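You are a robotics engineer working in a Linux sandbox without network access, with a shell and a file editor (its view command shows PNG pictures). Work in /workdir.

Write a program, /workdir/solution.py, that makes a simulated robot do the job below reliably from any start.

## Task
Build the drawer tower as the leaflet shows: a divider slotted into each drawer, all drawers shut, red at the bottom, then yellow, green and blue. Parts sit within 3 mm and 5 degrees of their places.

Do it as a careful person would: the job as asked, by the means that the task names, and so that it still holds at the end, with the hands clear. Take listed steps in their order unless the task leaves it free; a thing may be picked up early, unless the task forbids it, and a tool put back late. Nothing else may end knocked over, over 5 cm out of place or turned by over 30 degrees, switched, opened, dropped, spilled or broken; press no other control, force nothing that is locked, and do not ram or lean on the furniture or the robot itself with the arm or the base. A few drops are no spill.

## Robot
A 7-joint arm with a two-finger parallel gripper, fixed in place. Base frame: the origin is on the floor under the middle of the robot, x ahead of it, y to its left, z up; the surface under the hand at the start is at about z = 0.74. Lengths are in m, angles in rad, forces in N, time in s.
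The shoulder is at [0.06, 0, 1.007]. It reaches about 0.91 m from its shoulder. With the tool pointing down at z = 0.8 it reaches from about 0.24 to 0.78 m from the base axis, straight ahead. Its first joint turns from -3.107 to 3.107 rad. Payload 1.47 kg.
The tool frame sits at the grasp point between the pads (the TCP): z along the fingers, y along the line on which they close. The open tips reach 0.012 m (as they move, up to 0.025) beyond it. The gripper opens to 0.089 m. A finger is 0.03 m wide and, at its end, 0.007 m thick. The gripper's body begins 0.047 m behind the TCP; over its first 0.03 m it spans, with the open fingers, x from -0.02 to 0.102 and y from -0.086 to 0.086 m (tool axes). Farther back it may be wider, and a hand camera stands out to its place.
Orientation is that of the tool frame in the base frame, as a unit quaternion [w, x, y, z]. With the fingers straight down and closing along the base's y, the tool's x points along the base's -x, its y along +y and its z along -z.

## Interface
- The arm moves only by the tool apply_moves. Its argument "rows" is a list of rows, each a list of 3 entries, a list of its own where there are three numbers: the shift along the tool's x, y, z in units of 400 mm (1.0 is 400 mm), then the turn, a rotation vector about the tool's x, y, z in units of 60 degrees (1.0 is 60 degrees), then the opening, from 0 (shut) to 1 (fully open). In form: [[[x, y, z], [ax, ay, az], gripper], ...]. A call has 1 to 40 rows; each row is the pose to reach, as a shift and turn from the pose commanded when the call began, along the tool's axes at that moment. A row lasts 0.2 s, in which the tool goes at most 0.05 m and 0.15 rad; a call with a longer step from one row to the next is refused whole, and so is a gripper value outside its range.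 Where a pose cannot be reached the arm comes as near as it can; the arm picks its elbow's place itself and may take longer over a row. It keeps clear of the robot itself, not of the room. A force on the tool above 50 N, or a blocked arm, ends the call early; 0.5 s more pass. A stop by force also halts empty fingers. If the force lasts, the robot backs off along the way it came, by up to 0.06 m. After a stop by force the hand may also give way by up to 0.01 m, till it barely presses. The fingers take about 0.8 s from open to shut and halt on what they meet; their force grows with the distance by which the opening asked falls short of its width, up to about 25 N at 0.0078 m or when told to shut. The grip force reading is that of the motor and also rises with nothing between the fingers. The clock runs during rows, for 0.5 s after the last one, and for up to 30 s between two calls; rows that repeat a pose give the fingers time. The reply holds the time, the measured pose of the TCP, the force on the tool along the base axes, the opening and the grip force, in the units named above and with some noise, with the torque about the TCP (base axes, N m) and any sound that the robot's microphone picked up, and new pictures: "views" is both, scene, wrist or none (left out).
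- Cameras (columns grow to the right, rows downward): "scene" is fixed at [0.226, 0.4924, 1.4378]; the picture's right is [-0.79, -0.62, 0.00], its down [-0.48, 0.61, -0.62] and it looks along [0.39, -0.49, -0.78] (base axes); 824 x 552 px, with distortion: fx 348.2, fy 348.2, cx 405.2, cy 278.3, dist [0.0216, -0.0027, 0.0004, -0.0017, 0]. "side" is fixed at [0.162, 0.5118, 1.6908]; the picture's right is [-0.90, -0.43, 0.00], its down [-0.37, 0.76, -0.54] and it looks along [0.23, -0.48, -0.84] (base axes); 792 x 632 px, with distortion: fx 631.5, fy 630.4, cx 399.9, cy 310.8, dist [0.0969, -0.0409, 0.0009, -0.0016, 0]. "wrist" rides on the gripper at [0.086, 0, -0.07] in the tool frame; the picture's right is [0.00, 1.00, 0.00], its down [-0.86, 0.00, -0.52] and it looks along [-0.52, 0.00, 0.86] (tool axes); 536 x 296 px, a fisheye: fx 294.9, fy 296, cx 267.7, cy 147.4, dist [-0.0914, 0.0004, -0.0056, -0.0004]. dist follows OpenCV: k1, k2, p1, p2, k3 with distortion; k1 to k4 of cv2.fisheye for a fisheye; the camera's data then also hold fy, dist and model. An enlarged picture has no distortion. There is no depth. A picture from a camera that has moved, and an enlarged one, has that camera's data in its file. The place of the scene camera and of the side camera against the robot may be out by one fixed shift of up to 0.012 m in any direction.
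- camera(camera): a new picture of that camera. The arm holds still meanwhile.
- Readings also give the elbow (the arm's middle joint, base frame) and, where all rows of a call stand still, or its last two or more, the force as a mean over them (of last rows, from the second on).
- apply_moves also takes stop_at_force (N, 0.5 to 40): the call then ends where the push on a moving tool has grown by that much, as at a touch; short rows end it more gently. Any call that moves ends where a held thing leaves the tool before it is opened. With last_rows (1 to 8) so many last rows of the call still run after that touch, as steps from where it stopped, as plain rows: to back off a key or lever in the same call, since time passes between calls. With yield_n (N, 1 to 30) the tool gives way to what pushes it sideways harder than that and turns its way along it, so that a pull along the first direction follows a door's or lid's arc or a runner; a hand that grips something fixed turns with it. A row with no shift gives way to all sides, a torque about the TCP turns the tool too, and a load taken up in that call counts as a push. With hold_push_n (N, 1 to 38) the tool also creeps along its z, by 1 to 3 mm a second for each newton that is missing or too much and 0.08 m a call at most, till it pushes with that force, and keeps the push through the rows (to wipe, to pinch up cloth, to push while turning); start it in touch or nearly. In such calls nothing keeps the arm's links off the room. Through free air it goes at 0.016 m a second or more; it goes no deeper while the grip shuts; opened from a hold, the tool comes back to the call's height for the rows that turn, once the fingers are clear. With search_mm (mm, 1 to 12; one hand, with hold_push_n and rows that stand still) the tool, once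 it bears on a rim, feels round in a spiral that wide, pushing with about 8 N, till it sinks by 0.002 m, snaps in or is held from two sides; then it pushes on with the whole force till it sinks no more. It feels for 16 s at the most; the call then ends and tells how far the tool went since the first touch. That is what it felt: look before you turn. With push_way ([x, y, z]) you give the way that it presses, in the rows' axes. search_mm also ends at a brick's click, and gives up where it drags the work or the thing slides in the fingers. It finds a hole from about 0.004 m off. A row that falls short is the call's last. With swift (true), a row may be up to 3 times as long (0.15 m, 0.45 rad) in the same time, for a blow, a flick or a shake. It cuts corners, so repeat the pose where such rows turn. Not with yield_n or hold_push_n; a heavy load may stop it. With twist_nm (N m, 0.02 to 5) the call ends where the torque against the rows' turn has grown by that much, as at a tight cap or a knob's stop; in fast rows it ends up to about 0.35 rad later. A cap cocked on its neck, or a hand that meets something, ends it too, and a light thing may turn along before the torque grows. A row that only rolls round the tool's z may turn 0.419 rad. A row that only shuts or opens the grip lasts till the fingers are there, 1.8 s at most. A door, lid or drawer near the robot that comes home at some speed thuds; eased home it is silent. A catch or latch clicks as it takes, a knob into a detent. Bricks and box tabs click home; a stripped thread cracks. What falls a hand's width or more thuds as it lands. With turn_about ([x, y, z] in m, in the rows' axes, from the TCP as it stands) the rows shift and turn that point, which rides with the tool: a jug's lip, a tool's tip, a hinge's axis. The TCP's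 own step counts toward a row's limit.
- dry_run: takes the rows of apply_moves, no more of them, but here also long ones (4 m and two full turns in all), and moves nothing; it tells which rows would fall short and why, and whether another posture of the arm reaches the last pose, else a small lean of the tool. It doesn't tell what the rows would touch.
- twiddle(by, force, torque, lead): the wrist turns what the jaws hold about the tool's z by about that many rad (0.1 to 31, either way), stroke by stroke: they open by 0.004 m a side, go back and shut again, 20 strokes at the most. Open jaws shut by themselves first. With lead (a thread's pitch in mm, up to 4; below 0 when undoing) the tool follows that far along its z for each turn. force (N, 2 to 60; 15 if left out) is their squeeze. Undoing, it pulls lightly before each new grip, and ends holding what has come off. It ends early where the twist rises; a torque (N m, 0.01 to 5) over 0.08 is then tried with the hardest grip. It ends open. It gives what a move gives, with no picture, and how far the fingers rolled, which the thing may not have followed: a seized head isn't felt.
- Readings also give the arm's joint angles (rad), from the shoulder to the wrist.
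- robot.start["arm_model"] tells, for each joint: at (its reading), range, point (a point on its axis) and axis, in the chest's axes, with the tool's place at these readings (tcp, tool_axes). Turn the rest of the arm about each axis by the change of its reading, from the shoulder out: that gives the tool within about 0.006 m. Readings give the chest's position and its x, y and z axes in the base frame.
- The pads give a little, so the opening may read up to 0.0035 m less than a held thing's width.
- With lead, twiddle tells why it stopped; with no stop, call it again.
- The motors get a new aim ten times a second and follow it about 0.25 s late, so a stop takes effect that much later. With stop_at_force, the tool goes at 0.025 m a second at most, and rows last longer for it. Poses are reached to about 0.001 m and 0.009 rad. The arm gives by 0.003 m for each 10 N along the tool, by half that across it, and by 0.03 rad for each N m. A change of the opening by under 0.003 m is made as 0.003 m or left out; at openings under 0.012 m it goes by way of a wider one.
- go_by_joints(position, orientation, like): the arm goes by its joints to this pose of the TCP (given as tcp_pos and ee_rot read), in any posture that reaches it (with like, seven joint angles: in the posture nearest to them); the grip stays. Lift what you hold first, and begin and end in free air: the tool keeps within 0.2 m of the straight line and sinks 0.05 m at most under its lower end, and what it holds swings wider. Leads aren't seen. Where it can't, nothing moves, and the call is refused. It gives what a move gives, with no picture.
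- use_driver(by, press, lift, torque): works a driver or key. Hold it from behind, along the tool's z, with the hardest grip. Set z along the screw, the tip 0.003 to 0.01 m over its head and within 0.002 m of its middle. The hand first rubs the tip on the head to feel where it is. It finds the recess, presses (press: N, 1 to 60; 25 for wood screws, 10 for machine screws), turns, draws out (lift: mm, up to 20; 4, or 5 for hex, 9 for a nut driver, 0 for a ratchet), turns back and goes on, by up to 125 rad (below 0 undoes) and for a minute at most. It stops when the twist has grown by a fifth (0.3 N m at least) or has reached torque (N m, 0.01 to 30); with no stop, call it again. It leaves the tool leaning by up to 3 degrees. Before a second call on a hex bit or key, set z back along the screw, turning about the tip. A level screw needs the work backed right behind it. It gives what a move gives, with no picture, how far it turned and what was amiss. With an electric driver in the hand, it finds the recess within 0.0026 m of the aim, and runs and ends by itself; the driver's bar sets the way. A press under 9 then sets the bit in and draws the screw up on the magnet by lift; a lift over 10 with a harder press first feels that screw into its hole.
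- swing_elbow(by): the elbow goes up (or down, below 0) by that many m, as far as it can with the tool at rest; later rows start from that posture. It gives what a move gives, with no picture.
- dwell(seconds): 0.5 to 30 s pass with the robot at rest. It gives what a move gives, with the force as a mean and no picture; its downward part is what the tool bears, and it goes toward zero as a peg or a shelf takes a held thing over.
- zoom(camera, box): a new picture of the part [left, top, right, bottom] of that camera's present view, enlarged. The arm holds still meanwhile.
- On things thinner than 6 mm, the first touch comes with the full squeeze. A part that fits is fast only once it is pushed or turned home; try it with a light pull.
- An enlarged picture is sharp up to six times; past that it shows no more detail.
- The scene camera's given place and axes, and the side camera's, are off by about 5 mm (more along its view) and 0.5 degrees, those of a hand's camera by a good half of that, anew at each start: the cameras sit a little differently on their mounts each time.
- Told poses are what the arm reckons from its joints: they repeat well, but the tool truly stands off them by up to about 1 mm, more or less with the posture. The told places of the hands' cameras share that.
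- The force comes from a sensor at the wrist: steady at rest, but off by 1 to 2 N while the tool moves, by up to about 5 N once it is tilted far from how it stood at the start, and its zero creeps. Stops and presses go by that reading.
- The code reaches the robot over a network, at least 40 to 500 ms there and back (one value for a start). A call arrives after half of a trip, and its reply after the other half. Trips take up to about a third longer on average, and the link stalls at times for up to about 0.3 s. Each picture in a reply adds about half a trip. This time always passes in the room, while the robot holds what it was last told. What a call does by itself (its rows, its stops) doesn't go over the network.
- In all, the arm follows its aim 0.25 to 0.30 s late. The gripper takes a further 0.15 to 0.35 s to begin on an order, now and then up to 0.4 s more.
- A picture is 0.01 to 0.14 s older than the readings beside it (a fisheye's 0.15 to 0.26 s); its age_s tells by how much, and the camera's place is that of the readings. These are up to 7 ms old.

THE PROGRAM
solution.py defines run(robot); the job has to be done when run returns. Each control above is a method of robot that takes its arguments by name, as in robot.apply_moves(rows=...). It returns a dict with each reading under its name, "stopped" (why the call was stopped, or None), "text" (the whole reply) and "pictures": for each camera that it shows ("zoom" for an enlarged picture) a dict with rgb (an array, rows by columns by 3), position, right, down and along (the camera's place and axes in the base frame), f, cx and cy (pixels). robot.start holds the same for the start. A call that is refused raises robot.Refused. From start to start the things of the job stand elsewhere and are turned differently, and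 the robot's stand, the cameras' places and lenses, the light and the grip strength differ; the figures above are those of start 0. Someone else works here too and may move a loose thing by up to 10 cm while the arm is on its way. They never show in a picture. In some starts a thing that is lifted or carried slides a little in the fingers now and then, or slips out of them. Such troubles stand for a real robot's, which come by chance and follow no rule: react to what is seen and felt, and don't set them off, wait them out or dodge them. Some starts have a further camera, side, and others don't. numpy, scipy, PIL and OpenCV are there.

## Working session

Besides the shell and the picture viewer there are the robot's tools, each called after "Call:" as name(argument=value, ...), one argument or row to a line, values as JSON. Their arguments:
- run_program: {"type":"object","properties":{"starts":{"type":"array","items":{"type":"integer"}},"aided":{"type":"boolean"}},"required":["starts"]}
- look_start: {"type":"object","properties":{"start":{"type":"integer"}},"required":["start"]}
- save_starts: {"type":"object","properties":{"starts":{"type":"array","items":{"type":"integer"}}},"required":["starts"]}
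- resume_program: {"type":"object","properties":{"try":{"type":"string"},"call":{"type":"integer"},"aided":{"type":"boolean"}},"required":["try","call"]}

Start 0 reads:
clock: 0.0
tcp_pos: [0.3325, -0.4116, 1.062]
ee_rot: [0.0, 0.0, 1.0, 0.0]
ft_force: [0.0, 0.0, 0.0]
torque: [0.0, 0.0, 0.0]
grip_width: 0.0888
gripper_force: 0.1
joint angles: [-0.963, 0.049, -0.023, 1.71, 0.002, 1.382, 2.155]
elbow: [0.0969, -0.056, 1.297]
chest position: [0.0001, 0.0, 1.0069]
chest axes: [[1.0, -0.0004, 0.0], [0.0004, 1.0, 0.0], [0.0, 0.0, 1.0]]
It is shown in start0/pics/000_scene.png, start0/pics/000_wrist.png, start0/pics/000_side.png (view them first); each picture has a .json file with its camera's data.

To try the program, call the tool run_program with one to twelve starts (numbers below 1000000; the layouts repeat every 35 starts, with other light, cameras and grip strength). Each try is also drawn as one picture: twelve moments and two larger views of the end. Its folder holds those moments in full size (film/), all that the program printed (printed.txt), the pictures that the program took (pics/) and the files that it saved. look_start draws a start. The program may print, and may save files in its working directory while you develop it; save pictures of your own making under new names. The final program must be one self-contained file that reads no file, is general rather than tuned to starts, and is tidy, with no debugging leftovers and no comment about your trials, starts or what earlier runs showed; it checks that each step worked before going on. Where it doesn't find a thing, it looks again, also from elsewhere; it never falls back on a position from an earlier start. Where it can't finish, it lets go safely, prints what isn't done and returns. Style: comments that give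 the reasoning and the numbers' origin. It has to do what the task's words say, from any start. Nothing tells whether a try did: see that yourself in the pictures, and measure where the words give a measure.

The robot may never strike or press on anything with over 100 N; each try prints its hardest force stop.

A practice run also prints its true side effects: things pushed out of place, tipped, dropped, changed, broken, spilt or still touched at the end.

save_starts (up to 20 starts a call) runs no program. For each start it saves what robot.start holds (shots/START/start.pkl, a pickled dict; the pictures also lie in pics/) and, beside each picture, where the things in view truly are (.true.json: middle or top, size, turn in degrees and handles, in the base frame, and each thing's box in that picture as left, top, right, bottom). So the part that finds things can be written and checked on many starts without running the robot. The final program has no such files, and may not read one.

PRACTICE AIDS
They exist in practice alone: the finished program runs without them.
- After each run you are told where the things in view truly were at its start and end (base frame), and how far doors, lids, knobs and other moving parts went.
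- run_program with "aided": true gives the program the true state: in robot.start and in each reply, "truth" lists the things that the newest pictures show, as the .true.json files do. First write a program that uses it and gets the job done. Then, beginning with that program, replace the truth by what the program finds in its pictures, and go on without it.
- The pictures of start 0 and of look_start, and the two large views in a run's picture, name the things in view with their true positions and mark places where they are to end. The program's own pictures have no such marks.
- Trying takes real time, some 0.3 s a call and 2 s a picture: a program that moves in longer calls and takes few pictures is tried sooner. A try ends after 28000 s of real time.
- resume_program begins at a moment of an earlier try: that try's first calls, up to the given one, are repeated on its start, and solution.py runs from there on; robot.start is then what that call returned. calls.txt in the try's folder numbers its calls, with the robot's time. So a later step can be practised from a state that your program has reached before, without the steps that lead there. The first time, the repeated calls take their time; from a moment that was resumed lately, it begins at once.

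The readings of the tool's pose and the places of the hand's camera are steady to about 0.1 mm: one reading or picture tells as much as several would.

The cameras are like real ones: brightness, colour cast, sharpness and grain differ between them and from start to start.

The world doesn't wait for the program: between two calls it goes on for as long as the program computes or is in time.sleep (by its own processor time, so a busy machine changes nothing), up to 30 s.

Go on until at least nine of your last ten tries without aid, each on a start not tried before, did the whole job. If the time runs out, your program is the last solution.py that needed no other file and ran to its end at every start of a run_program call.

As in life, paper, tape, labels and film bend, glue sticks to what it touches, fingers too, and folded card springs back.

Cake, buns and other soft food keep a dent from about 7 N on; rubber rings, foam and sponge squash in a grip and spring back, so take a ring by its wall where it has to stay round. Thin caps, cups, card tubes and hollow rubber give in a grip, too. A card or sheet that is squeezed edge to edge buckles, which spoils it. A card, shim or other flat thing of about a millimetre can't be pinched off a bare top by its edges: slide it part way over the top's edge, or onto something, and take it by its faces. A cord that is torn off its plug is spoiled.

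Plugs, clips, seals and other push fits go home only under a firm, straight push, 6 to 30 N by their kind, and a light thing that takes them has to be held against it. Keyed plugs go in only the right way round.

```bash
cd /workdir; ls -laR . | head -50; cat start0/pics/*.json; nproc; free -g; python3 -V; python3 -c "import cv2, scipy, numpy; print(cv2.__version__, scipy.__version__, numpy.__version__)"; pip list 2>/dev/null
```

```text
.:
total 16
drwxr-xr-x  4 agent agent 4096 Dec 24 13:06 .
drwxr-xr-x 22 root  root  4096 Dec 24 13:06 ..
drwxr-xr-x  2 agent agent 4096 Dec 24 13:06 pics
drwxr-xr-x  3 agent agent 4096 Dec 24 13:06 start0

./pics:
total 8
drwxr-xr-x 2 agent agent 4096 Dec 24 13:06 .
drwxr-xr-x 4 agent agent 4096 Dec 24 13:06 ..

./start0:
total 12
drwxr-xr-x 3 agent agent 4096 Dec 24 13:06 .
drwxr-xr-x 4 agent agent 4096 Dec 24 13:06 ..
drwxr-xr-x 2 agent agent 4096 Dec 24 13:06 pics

./start0/pics:
total 1396
drwxr-xr-x 2 agent agent   4096 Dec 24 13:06 .
drwxr-xr-x 3 agent agent   4096 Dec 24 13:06 ..
-rw-r--r-- 1 agent agent    276 Jan  1  1970 000_scene.json
-rw-r--r-- 1 agent agent 589186 Jan  1  1970 000_scene.png
-rw-r--r-- 1 agent agent    275 Jan  1  1970 000_side.json
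-rw-r--r-- 1 agent agent 605402 Jan  1  1970 000_side.png
-rw-r--r-- 1 agent agent    276 Jan  1  1970 000_wrist.json
-rw-r--r-- 1 agent agent 210352 Jan  1  1970 000_wrist.png
{"position": [0.226, 0.4924, 1.4378], "right": [-0.7864, -0.6177, 0.0], "down": [-0.4824, 0.6142, -0.6245], "along": [0.3857, -0.4911, -0.781], "f": 348.2, "cx": 405.2, "cy": 278.3, "fy": 348.2, "dist": [0.0216, -0.0027, 0.0004, -0.0017, 0], "model": "radial", "age_s": 0.043}{"position": [0.162, 0.5118, 1.6908], "right": [-0.9008, -0.4343, 0.0], "down": [-0.3661, 0.7593, -0.538], "along": [0.2336, -0.4846, -0.843], "f": 631.5, "cx": 399.9, "cy": 310.8, "fy": 630.4, "dist": [0.0969, -0.0409, 0.0009, -0.0016, 0], "model": "radial", "age_s": 0.089}{"position": [0.2472, -0.4119, 1.1319], "right": [0.0007, 1.0, -0.0008], "down": [0.8565, -0.0002, 0.5163], "along": [0.5163, -0.0011, -0.8565], "f": 294.9, "cx": 267.7, "cy": 147.4, "fy": 296.0, "dist": [-0.0914, 0.0004, -0.0056, -0.0004], "model": "fisheye", "age_s": 0.176}2
               total        used        free      shared  buff/cache   available
Mem:               3           0           3           0           0           3
Swap:              0           0           0
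Python 3.13.15
4.12.0 1.16.1 2.3.5
```

View /workdir/start0/pics/000_scene.png

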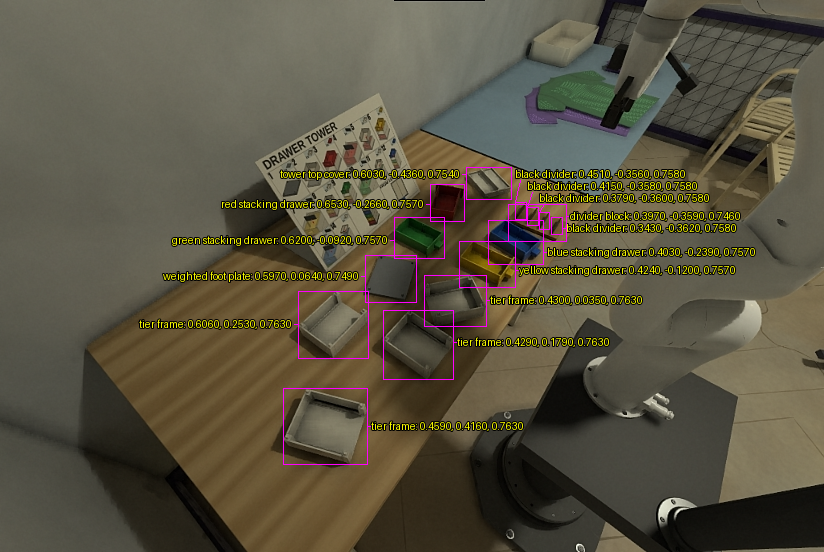

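View /workdir/start0/pics/000_wrist.png

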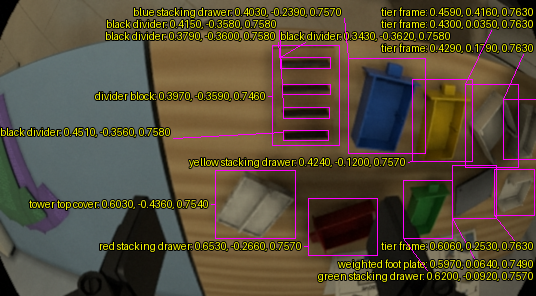

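View /workdir/start0/pics/000_side.png

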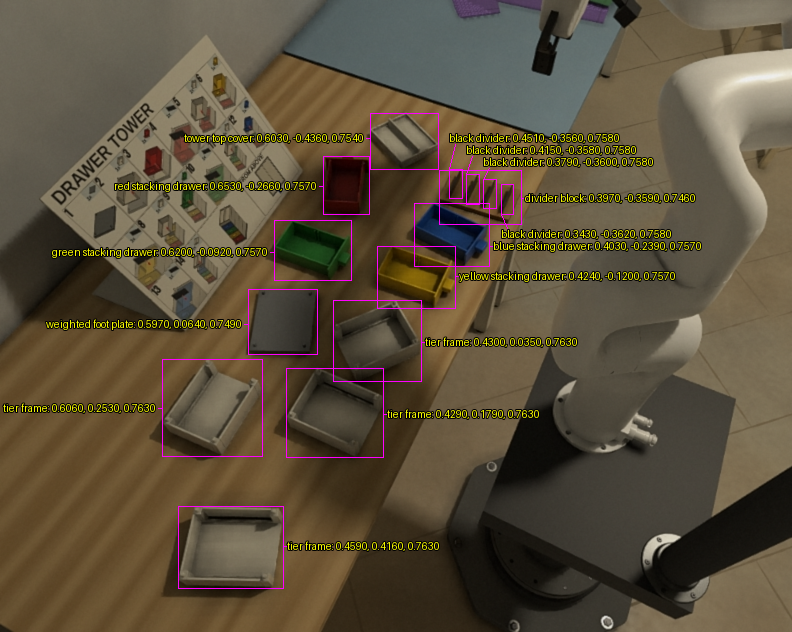

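Call:
save_starts(
  starts=[0,1,2,3,4,5,6,7,8,9,10,11,12,13,14,15,16,17,18,19],
)

```text
shots/0: start.pkl, pics/000_scene.true.json, pics/000_wrist.true.json, pics/000_side.true.json
shots/1: start.pkl, pics/000_scene.true.json, pics/000_wrist.true.json, pics/000_side.true.json
shots/2: start.pkl, pics/000_scene.true.json, pics/000_wrist.true.json, pics/000_side.true.json
shots/3: start.pkl, pics/000_scene.true.json, pics/000_wrist.true.json, pics/000_side.true.json
shots/4: start.pkl, pics/000_scene.true.json, pics/000_wrist.true.json, pics/000_side.true.json
shots/5: start.pkl, pics/000_scene.true.json, pics/000_wrist.true.json, pics/000_side.true.json
shots/6: start.pkl, pics/000_scene.true.json, pics/000_wrist.true.json, pics/000_side.true.json
shots/7: start.pkl, pics/000_scene.true.json, pics/000_wrist.true.json, pics/000_side.true.json
shots/8: start.pkl, pics/000_scene.true.json, pics/000_wrist.true.json, pics/000_side.true.json
shots/9: start.pkl, pics/000_scene.true.json, pics/000_wrist.true.json, pics/000_side.true.json
shots/10: start.pkl, pics/000_scene.true.json, pics/000_wrist.true.json, pics/000_side.true.json
shots/11: start.pkl, pics/000_scene.true.json, pics/000_wrist.true.json, pics/000_side.true.json
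shots/12: start.pkl, pics/000_scene.true.json, pics/000_wrist.true.json, pics/000_side.true.json
shots/13: start.pkl, pics/000_scene.true.json, pics/000_wrist.true.json, pics/000_side.true.json
shots/14: start.pkl, pics/000_scene.true.json, pics/000_wrist.true.json, pics/000_side.true.json
shots/15: start.pkl, pics/000_scene.true.json, pics/000_wrist.true.json, pics/000_side.true.json
shots/16: start.pkl, pics/000_scene.true.json, pics/000_wrist.true.json, pics/000_side.true.json
shots/17: start.pkl, pics/000_scene.true.json, pics/000_wrist.true.json, pics/000_side.true.json
shots/18: start.pkl, pics/000_scene.true.json, pics/000_wrist.true.json, pics/000_side.true.json
shots/19: start.pkl, pics/000_scene.true.json, pics/000_wrist.true.json, pics/000_side.true.json
```

```bash
cd /workdir; cat > solution.py <<'E'
import numpy as np, pickle
from PIL import Image
def run(robot):
    s=robot.start
    print({k:(v if k!='pictures' else list(v)) for k,v in s.items()})
    for k,p in s['pictures'].items(): print(k,{a:b for a,b in p.items() if a!='rgb'})
    for i,b in enumerate([[40,30,330,340],[40,120,200,260],[130,30,290,170],[100,200,260,340],[170,110,330,250],[160,350,270,460],[170,495,290,595],[240,280,330,360],[360,100,450,180],[430,160,530,230],[370,240,460,315],[270,210,360,285]]):
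        r=robot.zoom(camera='side',box=b)
        p=r['pictures']['zoom']
        print({a:b for a,b in p.items() if a!='rgb'}, p['rgb'].shape)
    print(r['text'])
E
```

```text
(no output)
```

Call:
run_program(
  starts=[0],
  aided=true,
)

```text
start 0: the program ran to its end; ended at 2 s after 12 calls; force stops 0; side effects: none; picture: runs/002_start0/film.png
truly, at the start (base frame, m): weighted foot plate middle [0.597, 0.064, 0.749], turned -155.0 degrees; tier frame middle [0.429, 0.179, 0.763], turned -90.0 degrees; red stacking drawer middle [0.653, -0.266, 0.757], turned 22.0 degrees; black divider middle [0.343, -0.362, 0.758], turned -87.0 degrees; tier frame middle [0.43, 0.035, 0.763], turned 142.0 degrees; yellow stacking drawer middle [0.424, -0.12, 0.757], turned -87.0 degrees; black divider middle [0.379, -0.36, 0.758], turned -87.0 degrees; tier frame middle [0.606, 0.253, 0.763], turned 2.0 degrees; green stacking drawer middle [0.62, -0.092, 0.757], turned -88.0 degrees; black divider middle [0.415, -0.358, 0.758], turned -87.0 degrees; tier frame middle [0.459, 0.416, 0.763], turned -66.0 degrees; blue stacking drawer middle [0.403, -0.239, 0.757], turned -97.0 degrees; black divider middle [0.451, -0.356, 0.758], turned -87.0 degrees; tower top cover middle [0.603, -0.436, 0.754], turned 60.0 degrees; divider block middle [0.397, -0.359, 0.746], turned -87.0 degrees
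truly, at the end (base frame, m): weighted foot plate middle [0.597, 0.064, 0.749], turned -155.0 degrees; tier frame middle [0.429, 0.179, 0.763], turned -90.0 degrees; red stacking drawer middle [0.653, -0.266, 0.757], turned 22.0 degrees; black divider middle [0.343, -0.362, 0.758], turned -87.0 degrees; tier frame middle [0.43, 0.035, 0.763], turned 142.0 degrees; yellow stacking drawer middle [0.424, -0.12, 0.757], turned -87.0 degrees; black divider middle [0.379, -0.36, 0.758], turned -87.0 degrees; tier frame middle [0.606, 0.253, 0.763], turned 2.0 degrees; green stacking drawer middle [0.62, -0.092, 0.757], turned -88.0 degrees; black divider middle [0.415, -0.358, 0.758], turned -87.0 degrees; tier frame middle [0.459, 0.416, 0.763], turned -66.0 degrees; blue stacking drawer middle [0.403, -0.239, 0.757], turned -97.0 degrees; black divider middle [0.451, -0.356, 0.758], turned -87.0 degrees; tower top cover middle [0.603, -0.436, 0.754], turned 60.0 degrees; divider block middle [0.397, -0.359, 0.746], turned -87.0 degrees
ght': array([-0.9008, -0.4343,  0.    ]), 'down': array([-0.3661,  0.7593, -0.538 ]), 'along': array([ 0.2336, -0.4846, -0.843 ]), 'f': 2898.2, 'cx': 1249.1, 'cy': 1267.1, 'age_s': 0.064} (632, 792, 3)
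{'position': array([0.162 , 0.5118, 1.6908]), 'right': array([-0.9008, -0.4343,  0.    ]), 'down': array([-0.3661,  0.7593, -0.538 ]), 'along': array([ 0.2336, -0.4846, -0.843 ]), 'f': 2868.3, 'cx': 1377.6, 'cy': 500.4, 'age_s': 0.053} (632, 792, 3)
{'position': array([0.162 , 0.5118, 1.6908]), 'right': array([-0.9008, -0.4343,  0.    ]), 'down': array([-0.3661,  0.7593, -0.538 ]), 'along': array([ 0.2336, -0.4846, -0.843 ]), 'f': 2871.6, 'cx': 1068.4, 'cy': 905.7, 'age_s': 0.042} (632, 792, 3)
{'position': array([0.162 , 0.5118, 1.6908]), 'right': array([-0.9008, -0.4343,  0.    ]), 'down': array([-0.3661,  0.7593, -0.538 ]), 'along': array([ 0.2336, -0.4846, -0.843 ]), 'f': 3653.0, 'cx': 1451.2, 'cy': -223.5, 'age_s': 0.098} (632, 792, 3)
{'position': array([0.162 , 0.5118, 1.6908]), 'right': array([-0.9008, -0.4343,  0.    ]), 'down': array([-0.3661,  0.7593, -0.538 ]), 'along': array([ 0.2336, -0.4846, -0.843 ]), 'f': 4076.4, 'cx': 1469.3, 'cy': -1166.7, 'age_s': 0.087} (632, 792, 3)
{'position': array([0.162 , 0.5118, 1.6908]), 'right': array([-0.9008, -0.4343,  0.    ]), 'down': array([-0.3661,  0.7593, -0.538 ]), 'along': array([ 0.2336, -0.4846, -0.843 ]), 'f': 4993.7, 'cx': 1299.2, 'cy': 243.3, 'age_s': 0.077} (632, 792, 3)
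{'position': array([0.162 , 0.5118, 1.6908]), 'right': array([-0.9008, -0.4343,  0.    ]), 'down': array([-0.3661,  0.7593, -0.538 ]), 'along': array([ 0.2336, -0.4846, -0.843 ]), 'f': 5069.7, 'cx': 354.5, 'cy': 1679.9, 'age_s': 0.066} (632, 792, 3)
{'position': array([0.162 , 0.5118, 1.6908]), 'right': array([-0.9008, -0.4343,  0.    ]), 'down': array([-0.3661,  0.7593, -0.538 ]), 'along': array([ 0.2336, -0.4846, -0.843 ]), 'f': 5023.9, 'cx': -238.7, 'cy': 1234.7, 'age_s': 0.035} (632, 792, 3)
{'position': array([0.162 , 0.5118, 1.6908]), 'right': array([-0.9008, -0.4343,  0.    ]), 'down': array([-0.3661,  0.7593, -0.538 ]), 'along': array([ 0.2336, -0.4846, -0.843 ]), 'f': 5318.1, 'cx': 269.0, 'cy': 596.5, 'age_s': 0.034} (632, 792, 3)
{'position': array([0.162 , 0.5118, 1.6908]), 'right': array([-0.9008, -0.4343,  0.    ]), 'down': array([-0.3661,  0.7593, -0.538 ]), 'along': array([ 0.2336, -0.4846, -0.843 ]), 'f': 5329.4, 'cx': 1108.9, 'cy': 849.5, 'age_s': 0.09} (632, 792, 3)
8.44 times; it has an f, cx and cy of its own
```

```bash
cd /workdir; ls -R runs | head -60; head -c 6000 runs/002_start0/printed.txt; cat shots/0/pics/000_side.true.json
```

```text
runs:
002_start0

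runs/002_start0:
calls.txt
film
film.png
pics
printed.txt
solution.py

runs/002_start0/film:
00_0s.png
01_0s.png
02_0s.png
03_0s.png
04_0s.png
05_0s.png
06_2s.png
07_2s.png
08_2s.png
09_2s.png
10_2s.png
11_2s.png

runs/002_start0/pics:
000_scene.json
000_scene.png
000_side.json
000_side.png
000_wrist.json
000_wrist.png
001_zoom.json
001_zoom.png
002_zoom.json
002_zoom.png
003_zoom.json
003_zoom.png
004_zoom.json
004_zoom.png
005_zoom.json
005_zoom.png
006_zoom.json
006_zoom.png
007_zoom.json
007_zoom.png
008_zoom.json
008_zoom.png
009_zoom.json
009_zoom.png
010_zoom.json
010_zoom.png
011_zoom.json
011_zoom.png
012_zoom.json
012_zoom.png
{'stopped': None, 'text': 'clock: 0.0\ntcp_pos: [0.3325, -0.4116, 1.062]\nee_rot: [0.0, 0.0, 1.0, 0.0]\nft_force: [0.0, 0.0, 0.0]\ntorque: [0.0, 0.0, 0.0]\ngrip_width: 0.0888\ngripper_force: 0.1\njoint angles: [-0.963, 0.049, -0.023, 1.71, 0.002, 1.382, 2.155]\nelbow: [0.0969, -0.056, 1.297]\nchest position: [0.0001, 0.0, 1.0069]\nchest axes: [[1.0, -0.0004, 0.0], [0.0004, 1.0, 0.0], [0.0, 0.0, 1.0]]', 'clock': 0.0, 'tcp_pos': [0.3325, -0.4116, 1.062], 'ee_rot': [0.0, 0.0, 1.0, 0.0], 'ft_force': [0.0, 0.0, 0.0], 'torque': [0.0, 0.0, 0.0], 'grip_width': 0.0888, 'gripper_force': 0.1, 'joint angles': [-0.963, 0.049, -0.023, 1.71, 0.002, 1.382, 2.155], 'elbow': [0.0969, -0.056, 1.297], 'chest position': [0.0001, 0.0, 1.0069], 'chest axes': [[1.0, -0.0004, 0.0], [0.0004, 1.0, 0.0], [0.0, 0.0, 1.0]], 'truth': [{'name': 'weighted foot plate', 'centre': [0.597, 0.064, 0.749], 'size': [0.102, 0.126, 0.019], 'yaw': -155.0, 'tilt': 0, 'foot_top_z': [0.74, 0.759]}, {'name': 'tier frame', 'centre': [0.429, 0.179, 0.763], 'size': [0.094, 0.118, 0.047], 'yaw': -90.0, 'tilt': 0, 'foot_top_z': [0.74, 0.787]}, {'name': 'red stacking drawer', 'centre': [0.653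, -0.266, 0.757], 'size': [0.088, 0.134, 0.035], 'yaw': 22.0, 'tilt': 0, 'foot_top_z': [0.74, 0.775]}, {'name': 'black divider', 'centre': [0.343, -0.362, 0.758], 'size': [0.063, 0.002, 0.028], 'yaw': -87.0, 'tilt': 0, 'foot_top_z': [0.744, 0.772]}, {'name': 'tier frame', 'centre': [0.43, 0.035, 0.763], 'size': [0.094, 0.118, 0.047], 'yaw': 142.0, 'tilt': 0, 'foot_top_z': [0.74, 0.787]}, {'name': 'yellow stacking drawer', 'centre': [0.424, -0.12, 0.757], 'size': [0.088, 0.134, 0.035], 'yaw': -87.0, 'tilt': 0, 'foot_top_z': [0.74, 0.775]}, {'name': 'black divider', 'centre': [0.379, -0.36, 0.758], 'size': [0.063, 0.002, 0.028], 'yaw': -87.0, 'tilt': 0, 'foot_top_z': [0.744, 0.772]}, {'name': 'tier frame', 'centre': [0.606, 0.253, 0.763], 'size': [0.094, 0.118, 0.047], 'yaw': 2.0, 'tilt': 0, 'foot_top_z': [0.74, 0.787]}, {'name': 'green stacking drawer', 'centre': [0.62, -0.092, 0.757], 'size': [0.088, 0.134, 0.035], 'yaw': -88.0, 'tilt': 0, 'foot_top_z': [0.74, 0.775]}, {'name': 'black divider', 'centre': [0.415, -0.358, 0.758], 'size': [0.063, 0.002, 0.028], 'yaw': -87.0, 'tilt': 0, 'foot_top_z': [0.744, 0.772]}, {'name': 'tier frame', 'centre': [0.459, 0.416, 0.763], 'size': [0.094, 0.118, 0.047], 'yaw': -66.0, 'tilt': 0, 'foot_top_z': [0.74, 0.787]}, {'name': 'blue stacking drawer', 'centre': [0.403, -0.239, 0.757], 'size': [0.088, 0.134, 0.035], 'yaw': -97.0, 'tilt': 0, 'foot_top_z': [0.74, 0.775]}, {'name': 'black divider', 'centre': [0.451, -0.356, 0.758], 'size': [0.063, 0.002, 0.028], 'yaw': -87.0, 'tilt': 0, 'foot_top_z': [0.744, 0.772]}, {'name': 'tower top cover', 'centre': [0.603, -0.436, 0.754], 'size': [0.094, 0.118, 0.028], 'yaw': 60.0, 'tilt': 0, 'foot_top_z': [0.74, 0.768]}, {'name': 'divider block', 'centre': [0.397, -0.359, 0.746], 'size': [0.084, 0.144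, 0.013], 'yaw': -87.0, 'tilt': 0, 'foot_top_z': [0.74, 0.753]}], 'pictures': ['scene', 'wrist', 'side'], 'arm_model': {'at': [-0.96307, 0.04887, -0.02251, 1.71095, 0.00087, 1.38213, 2.15618], 'range': [[-3.05433, 3.05433], [-2.02458, 2.05949], [-3.05433, 3.05433], [-0.05236, 3.15905], [-3.05433, 3.05433], [-1.65806, 3.10669], [-3.05433, 3.05433]], 'point': [[0.06, 0.0, 0.0], [0.06, 0.0, 0.0], [0.0682, -0.0118, 0.2926], [0.0972, -0.0555, 0.2901], [0.291, -0.348, 0.3018], [0.291, -0.348, 0.3018], [0.333, -0.4114, 0.2048]], 'axis': [[0.0, 0.0, 1.0], [0.821, 0.571, 0.0], [0.0279, -0.0402, 0.9988], [0.8336, 0.5524, -0.0011], [0.5424, -0.8188, -0.188], [0.8337, 0.5523, -0.0002], [-0.0005, 0.0003, -1.0]], 'slides': [False, False, False, False, False, False, False], 'tcp': [0.3329, -0.4113, 0.055], 'tool_axes': [[-1.0, 0.0002, 0.0005], [0.0002, 1.0, 0.0003], [-0.0005, 0.0003, -1.0]]}}
scene {'position': array([0.226 , 0.4924, 1.4378]), 'right': array([-0.7864, -0.6177,  0.    ]), 'down': array([-0.4824,  0.6142, -0.6245]), 'along': array([ 0.3857, -0.4911, -0.781 ]), 'f': 348.2, 'cx': 405.2, 'cy': 278.3, 'fy': 348.2, 'dist': array([ 0.0216, -0.0027,  0.0004, -0.0017,  0.    ]), 'model': 'radial', 'age_s': 0.043}
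wrist {'position': array([ 0.2472, -0.4119,  1.1319]), 'right': array([ 7.e-04,  1.e+00, -8.e-04]), 'down': array([ 8.565e-01, -2.000e-04,  5.163e-01]), 'along': array([ 0.5163, -0.0011, -0.8565]), 'f': 294.9, 'cx': 267.7, 'cy': 147.4, 'fy': 296.0, 'dist': array([-0.0914,  0.0004, -0.0056, -0.0004]), 'model': 'fisheye', 'age_s': 0.176}
side {'position': array([0.162 , 0.5118, 1.6908]), 'right': array([-0.9008, -0.4343,  0.    ]), 'down': array([-0.3661,  0.7593, -0.538 ]), 'along': array([ 0.2336, -0.4846, -0.843 ]), 'f': 631.5, 'cx': 399.9, 'cy': 310.8, 'fy': 630.4, 'dist': array([ 0.0969, -0.0409,  0.0009, -0.0016,  0.    ]), 'model': 'radial', 'age_s': 0.089}
{'position': array([0.162 , 0.5118, 1.6908]), 'right': array([-0.9008, -0.4343,  0.    ]), 'down': array([-0.3661,  0.7593, -0.538 ]), 'along': array([ 0.2336, -0.4846, -0.843 ]), 'f': 1306.2, 'cx': 820.2, 'cy': 571.9, 'age_s': 0.075} (632, 792, 3)
{'position': array([0.162 , 0.5118, 1.6908]), 'right': array([-0.9008, -0.4343,  0.    ]), 'down': array([-0.3661,  0.7593, -0.538 ]), 'along': array([ 0.2336, -0.4846, -0.843 ]), 'f': 2886.5, 'cx': 1644.1, 'cy': 859.2, 'age_s': 0.074} (632, 792, 3)
{'position': array([0.162 , 0.5118, 1.6908]), 'right': array([-0.9008, -0.4343,  0.    ]), 'down': array([-0.3661,  0.7593, -0.538 ]), 'along': array([ 0.2336, -0.4846, -0.843 ]), 'f': 2898.2, 'cx': 1249.1, 'cy': 1267.1, 'age_s': 0.064} (632, 792, 3)
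{'position': array([0.162 , 0.5118, 1.6908]), 'right': array([-0.9008, -0.4343,  0.    ]), 'down': array([-0.3661,  0.7593, -0.538 ]), 'along': array([ 0.2336, -0.4846, -0.843 ]), 'f': 2868.3, 'cx': 1377.6, 'cy': 500.4, 'age_s': 0.053} (632, 792, 3)
{'position': array([0.162 , 0.5118, 1.6908]), 'right': array([-0.9008, -0.4343,  0.    ]), 'down': array([-0.3661,  0.7593, -0.538 ]), 'along': a{"time_s": 0.0, "things": [{"name": "weighted foot plate", "centre": [0.597, 0.064, 0.749], "size": [0.102, 0.126, 0.019], "yaw": -155.0, "tilt": 0, "foot_top_z": [0.74, 0.759], "box": [248, 289, 317, 354]}, {"name": "tier frame", "centre": [0.429, 0.179, 0.763], "size": [0.094, 0.118, 0.047], "yaw": -90.0, "tilt": 0, "foot_top_z": [0.74, 0.787], "box": [286, 368, 383, 457]}, {"name": "red stacking drawer", "centre": [0.653, -0.266, 0.757], "size": [0.088, 0.134, 0.035], "yaw": 22.0, "tilt": 0, "foot_top_z": [0.74, 0.775], "box": [323, 156, 369, 214]}, {"name": "black divider", "centre": [0.343, -0.362, 0.758], "size": [0.063, 0.002, 0.028], "yaw": -87.0, "tilt": 0, "foot_top_z": [0.744, 0.772], "box": [501, 184, 513, 214]}, {"name": "tier frame", "centre": [0.43, 0.035, 0.763], "size": [0.094, 0.118, 0.047], "yaw": 142.0, "tilt": 0, "foot_top_z": [0.74, 0.787], "box": [333, 300, 421, 381]}, {"name": "yellow stacking drawer", "centre": [0.424, -0.12, 0.757], "size": [0.088, 0.134, 0.035], "yaw": -87.0, "tilt": 0, "foot_top_z": [0.74, 0.775], "box": [377, 246, 455, 308]}, {"name": "black divider", "centre": [0.379, -0.36, 0.758], "size": [0.063, 0.002, 0.028], "yaw": -87.0, "tilt": 0, "foot_top_z": [0.744, 0.772], "box": [483, 179, 496, 208]}, {"name": "tier frame", "centre": [0.606, 0.253, 0.763], "size": [0.094, 0.118, 0.047], "yaw": 2.0, "tilt": 0, "foot_top_z": [0.74, 0.787], "box":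 [162, 359, 262, 456]}, {"name": "green stacking drawer", "centre": [0.62, -0.092, 0.757], "size": [0.088, 0.134, 0.035], "yaw": -88.0, "tilt": 0, "foot_top_z": [0.74, 0.775], "box": [274, 220, 351, 280]}, {"name": "black divider", "centre": [0.415, -0.358, 0.758], "size": [0.063, 0.002, 0.028], "yaw": -87.0, "tilt": 0, "foot_top_z": [0.744, 0.772], "box": [466, 174, 479, 204]}, {"name": "tier frame", "centre": [0.459, 0.416, 0.763], "size": [0.094, 0.118, 0.047], "yaw": -66.0, "tilt": 0, "foot_top_z": [0.74, 0.787], "box": [178, 506, 283, 588]}, {"name": "blue stacking drawer", "centre": [0.403, -0.239, 0.757], "size": [0.088, 0.134, 0.035], "yaw": -97.0, "tilt": 0, "foot_top_z": [0.74, 0.775], "box": [414, 203, 489, 266]}, {"name": "black divider", "centre": [0.451, -0.356, 0.758], "size": [0.063, 0.002, 0.028], "yaw": -87.0, "tilt": 0, "foot_top_z": [0.744, 0.772], "box": [449, 169, 462, 198]}, {"name": "tower top cover", "centre": [0.603, -0.436, 0.754], "size": [0.094, 0.118, 0.028], "yaw": 60.0, "tilt": 0, "foot_top_z": [0.74, 0.768], "box": [370, 113, 438, 169]}, {"name": "divider block", "centre": [0.397, -0.359, 0.746], "size": [0.084, 0.144, 0.013], "yaw": -87.0, "tilt": 0, "foot_top_z": [0.74, 0.753], "box": [439, 170, 521, 224]}]}
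```

View /workdir/runs/002_start0/pics/001_zoom.png

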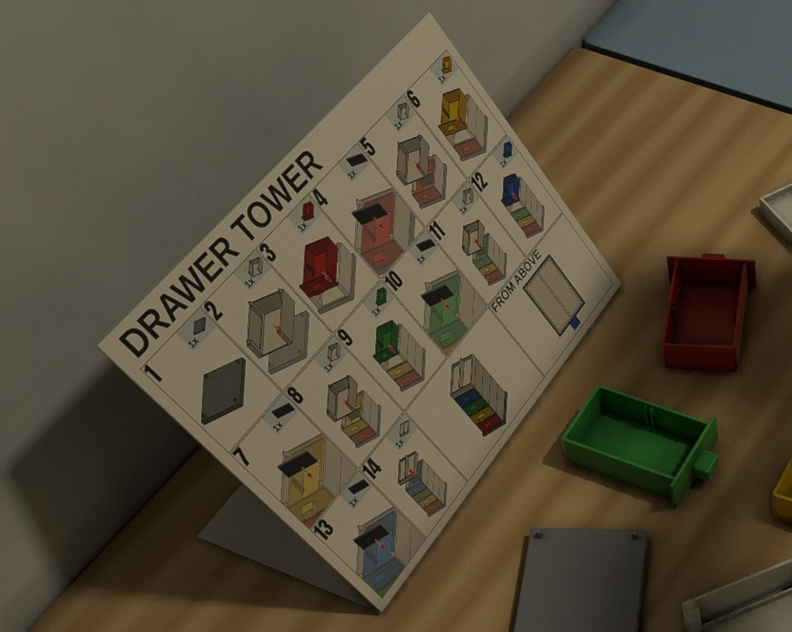

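View /workdir/runs/002_start0/pics/007_zoom.png

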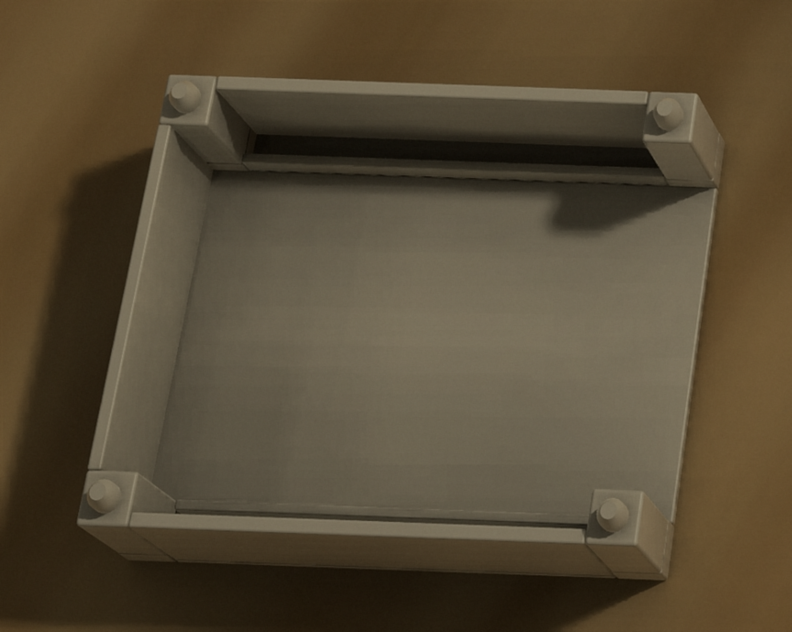

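View /workdir/runs/002_start0/pics/006_zoom.png

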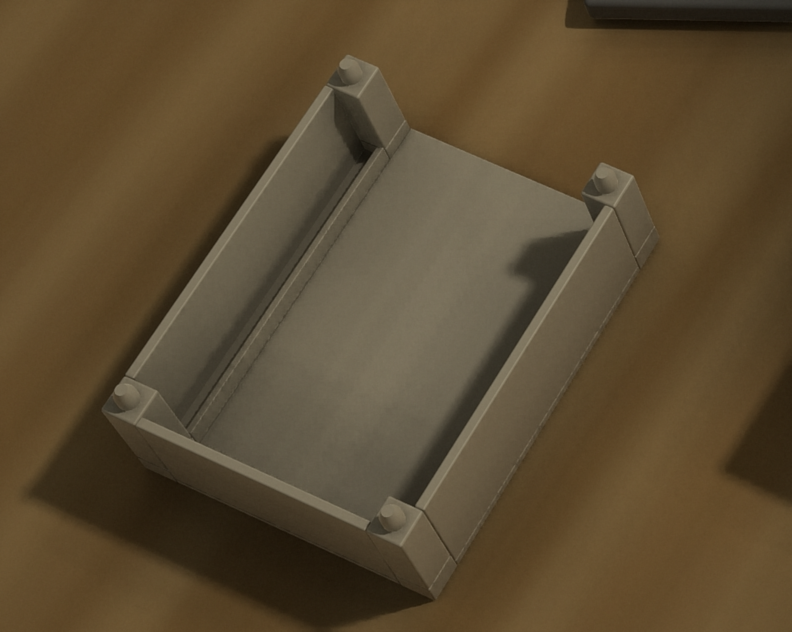

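View /workdir/runs/002_start0/film.png

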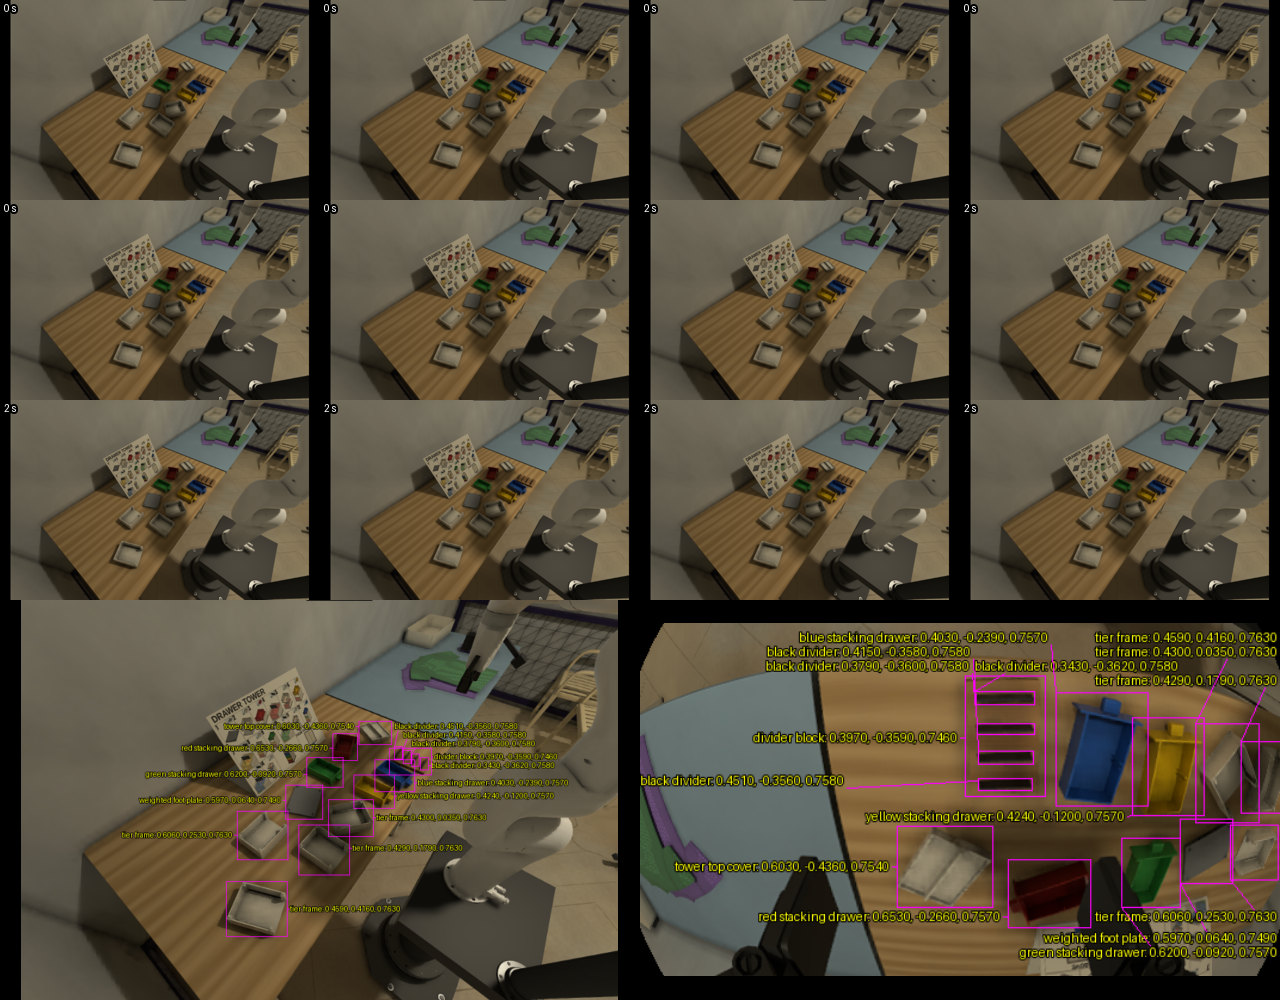

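```bash
cd /workdir; cat > mont.py <<'E'
import sys, numpy as np
from PIL import Image
def mont(files,out,cols=2,w=800,gam=0.7):
    ims=[Image.open(f).convert('RGB') if isinstance(f,str) else Image.fromarray(f) for f in files]
    ims=[i.resize((w,int(i.height*w/i.width)),Image.LANCZOS) for i in ims]
    h=max(i.height for i in ims); rows=(len(ims)+cols-1)//cols
    M=Image.new('RGB',(w*cols,h*rows))
    for k,i in enumerate(ims): M.paste(i,(w*(k%cols),h*(k//cols)))
    a=np.asarray(M)/255.
    Image.fromarray((255*a**gam).astype(np.uint8)).save(out)
if __name__=='__main__':
    mont(sys.argv[4:],sys.argv[1],int(sys.argv[2]),int(sys.argv[3]))
E
P=runs/002_start0/pics; python3 mont.py m1.png 2 790 $P/008_zoom.png $P/009_zoom.png $P/010_zoom.png $P/011_zoom.png; python3 mont.py m2.png 2 790 $P/002_zoom.png $P/003_zoom.png $P/004_zoom.png $P/005_zoom.png; python3 mont.py m3.png 4 480 $(for i in $(seq 0 19); do echo shots/$i/pics/000_scene.png; done); ls shots/*/pics | head -30
```

```text
shots/0/pics:
000_scene.json
000_scene.png
000_scene.true.json
000_side.json
000_side.png
000_side.true.json
000_wrist.json
000_wrist.png
000_wrist.true.json

shots/1/pics:
000_scene.json
000_scene.png
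000_scene.true.json
000_side.json
000_side.png
000_side.true.json
000_wrist.json
000_wrist.png
000_wrist.true.json

shots/10/pics:
000_scene.json
000_scene.png
000_scene.true.json
000_side.json
000_side.png
000_side.true.json
000_wrist.json
```

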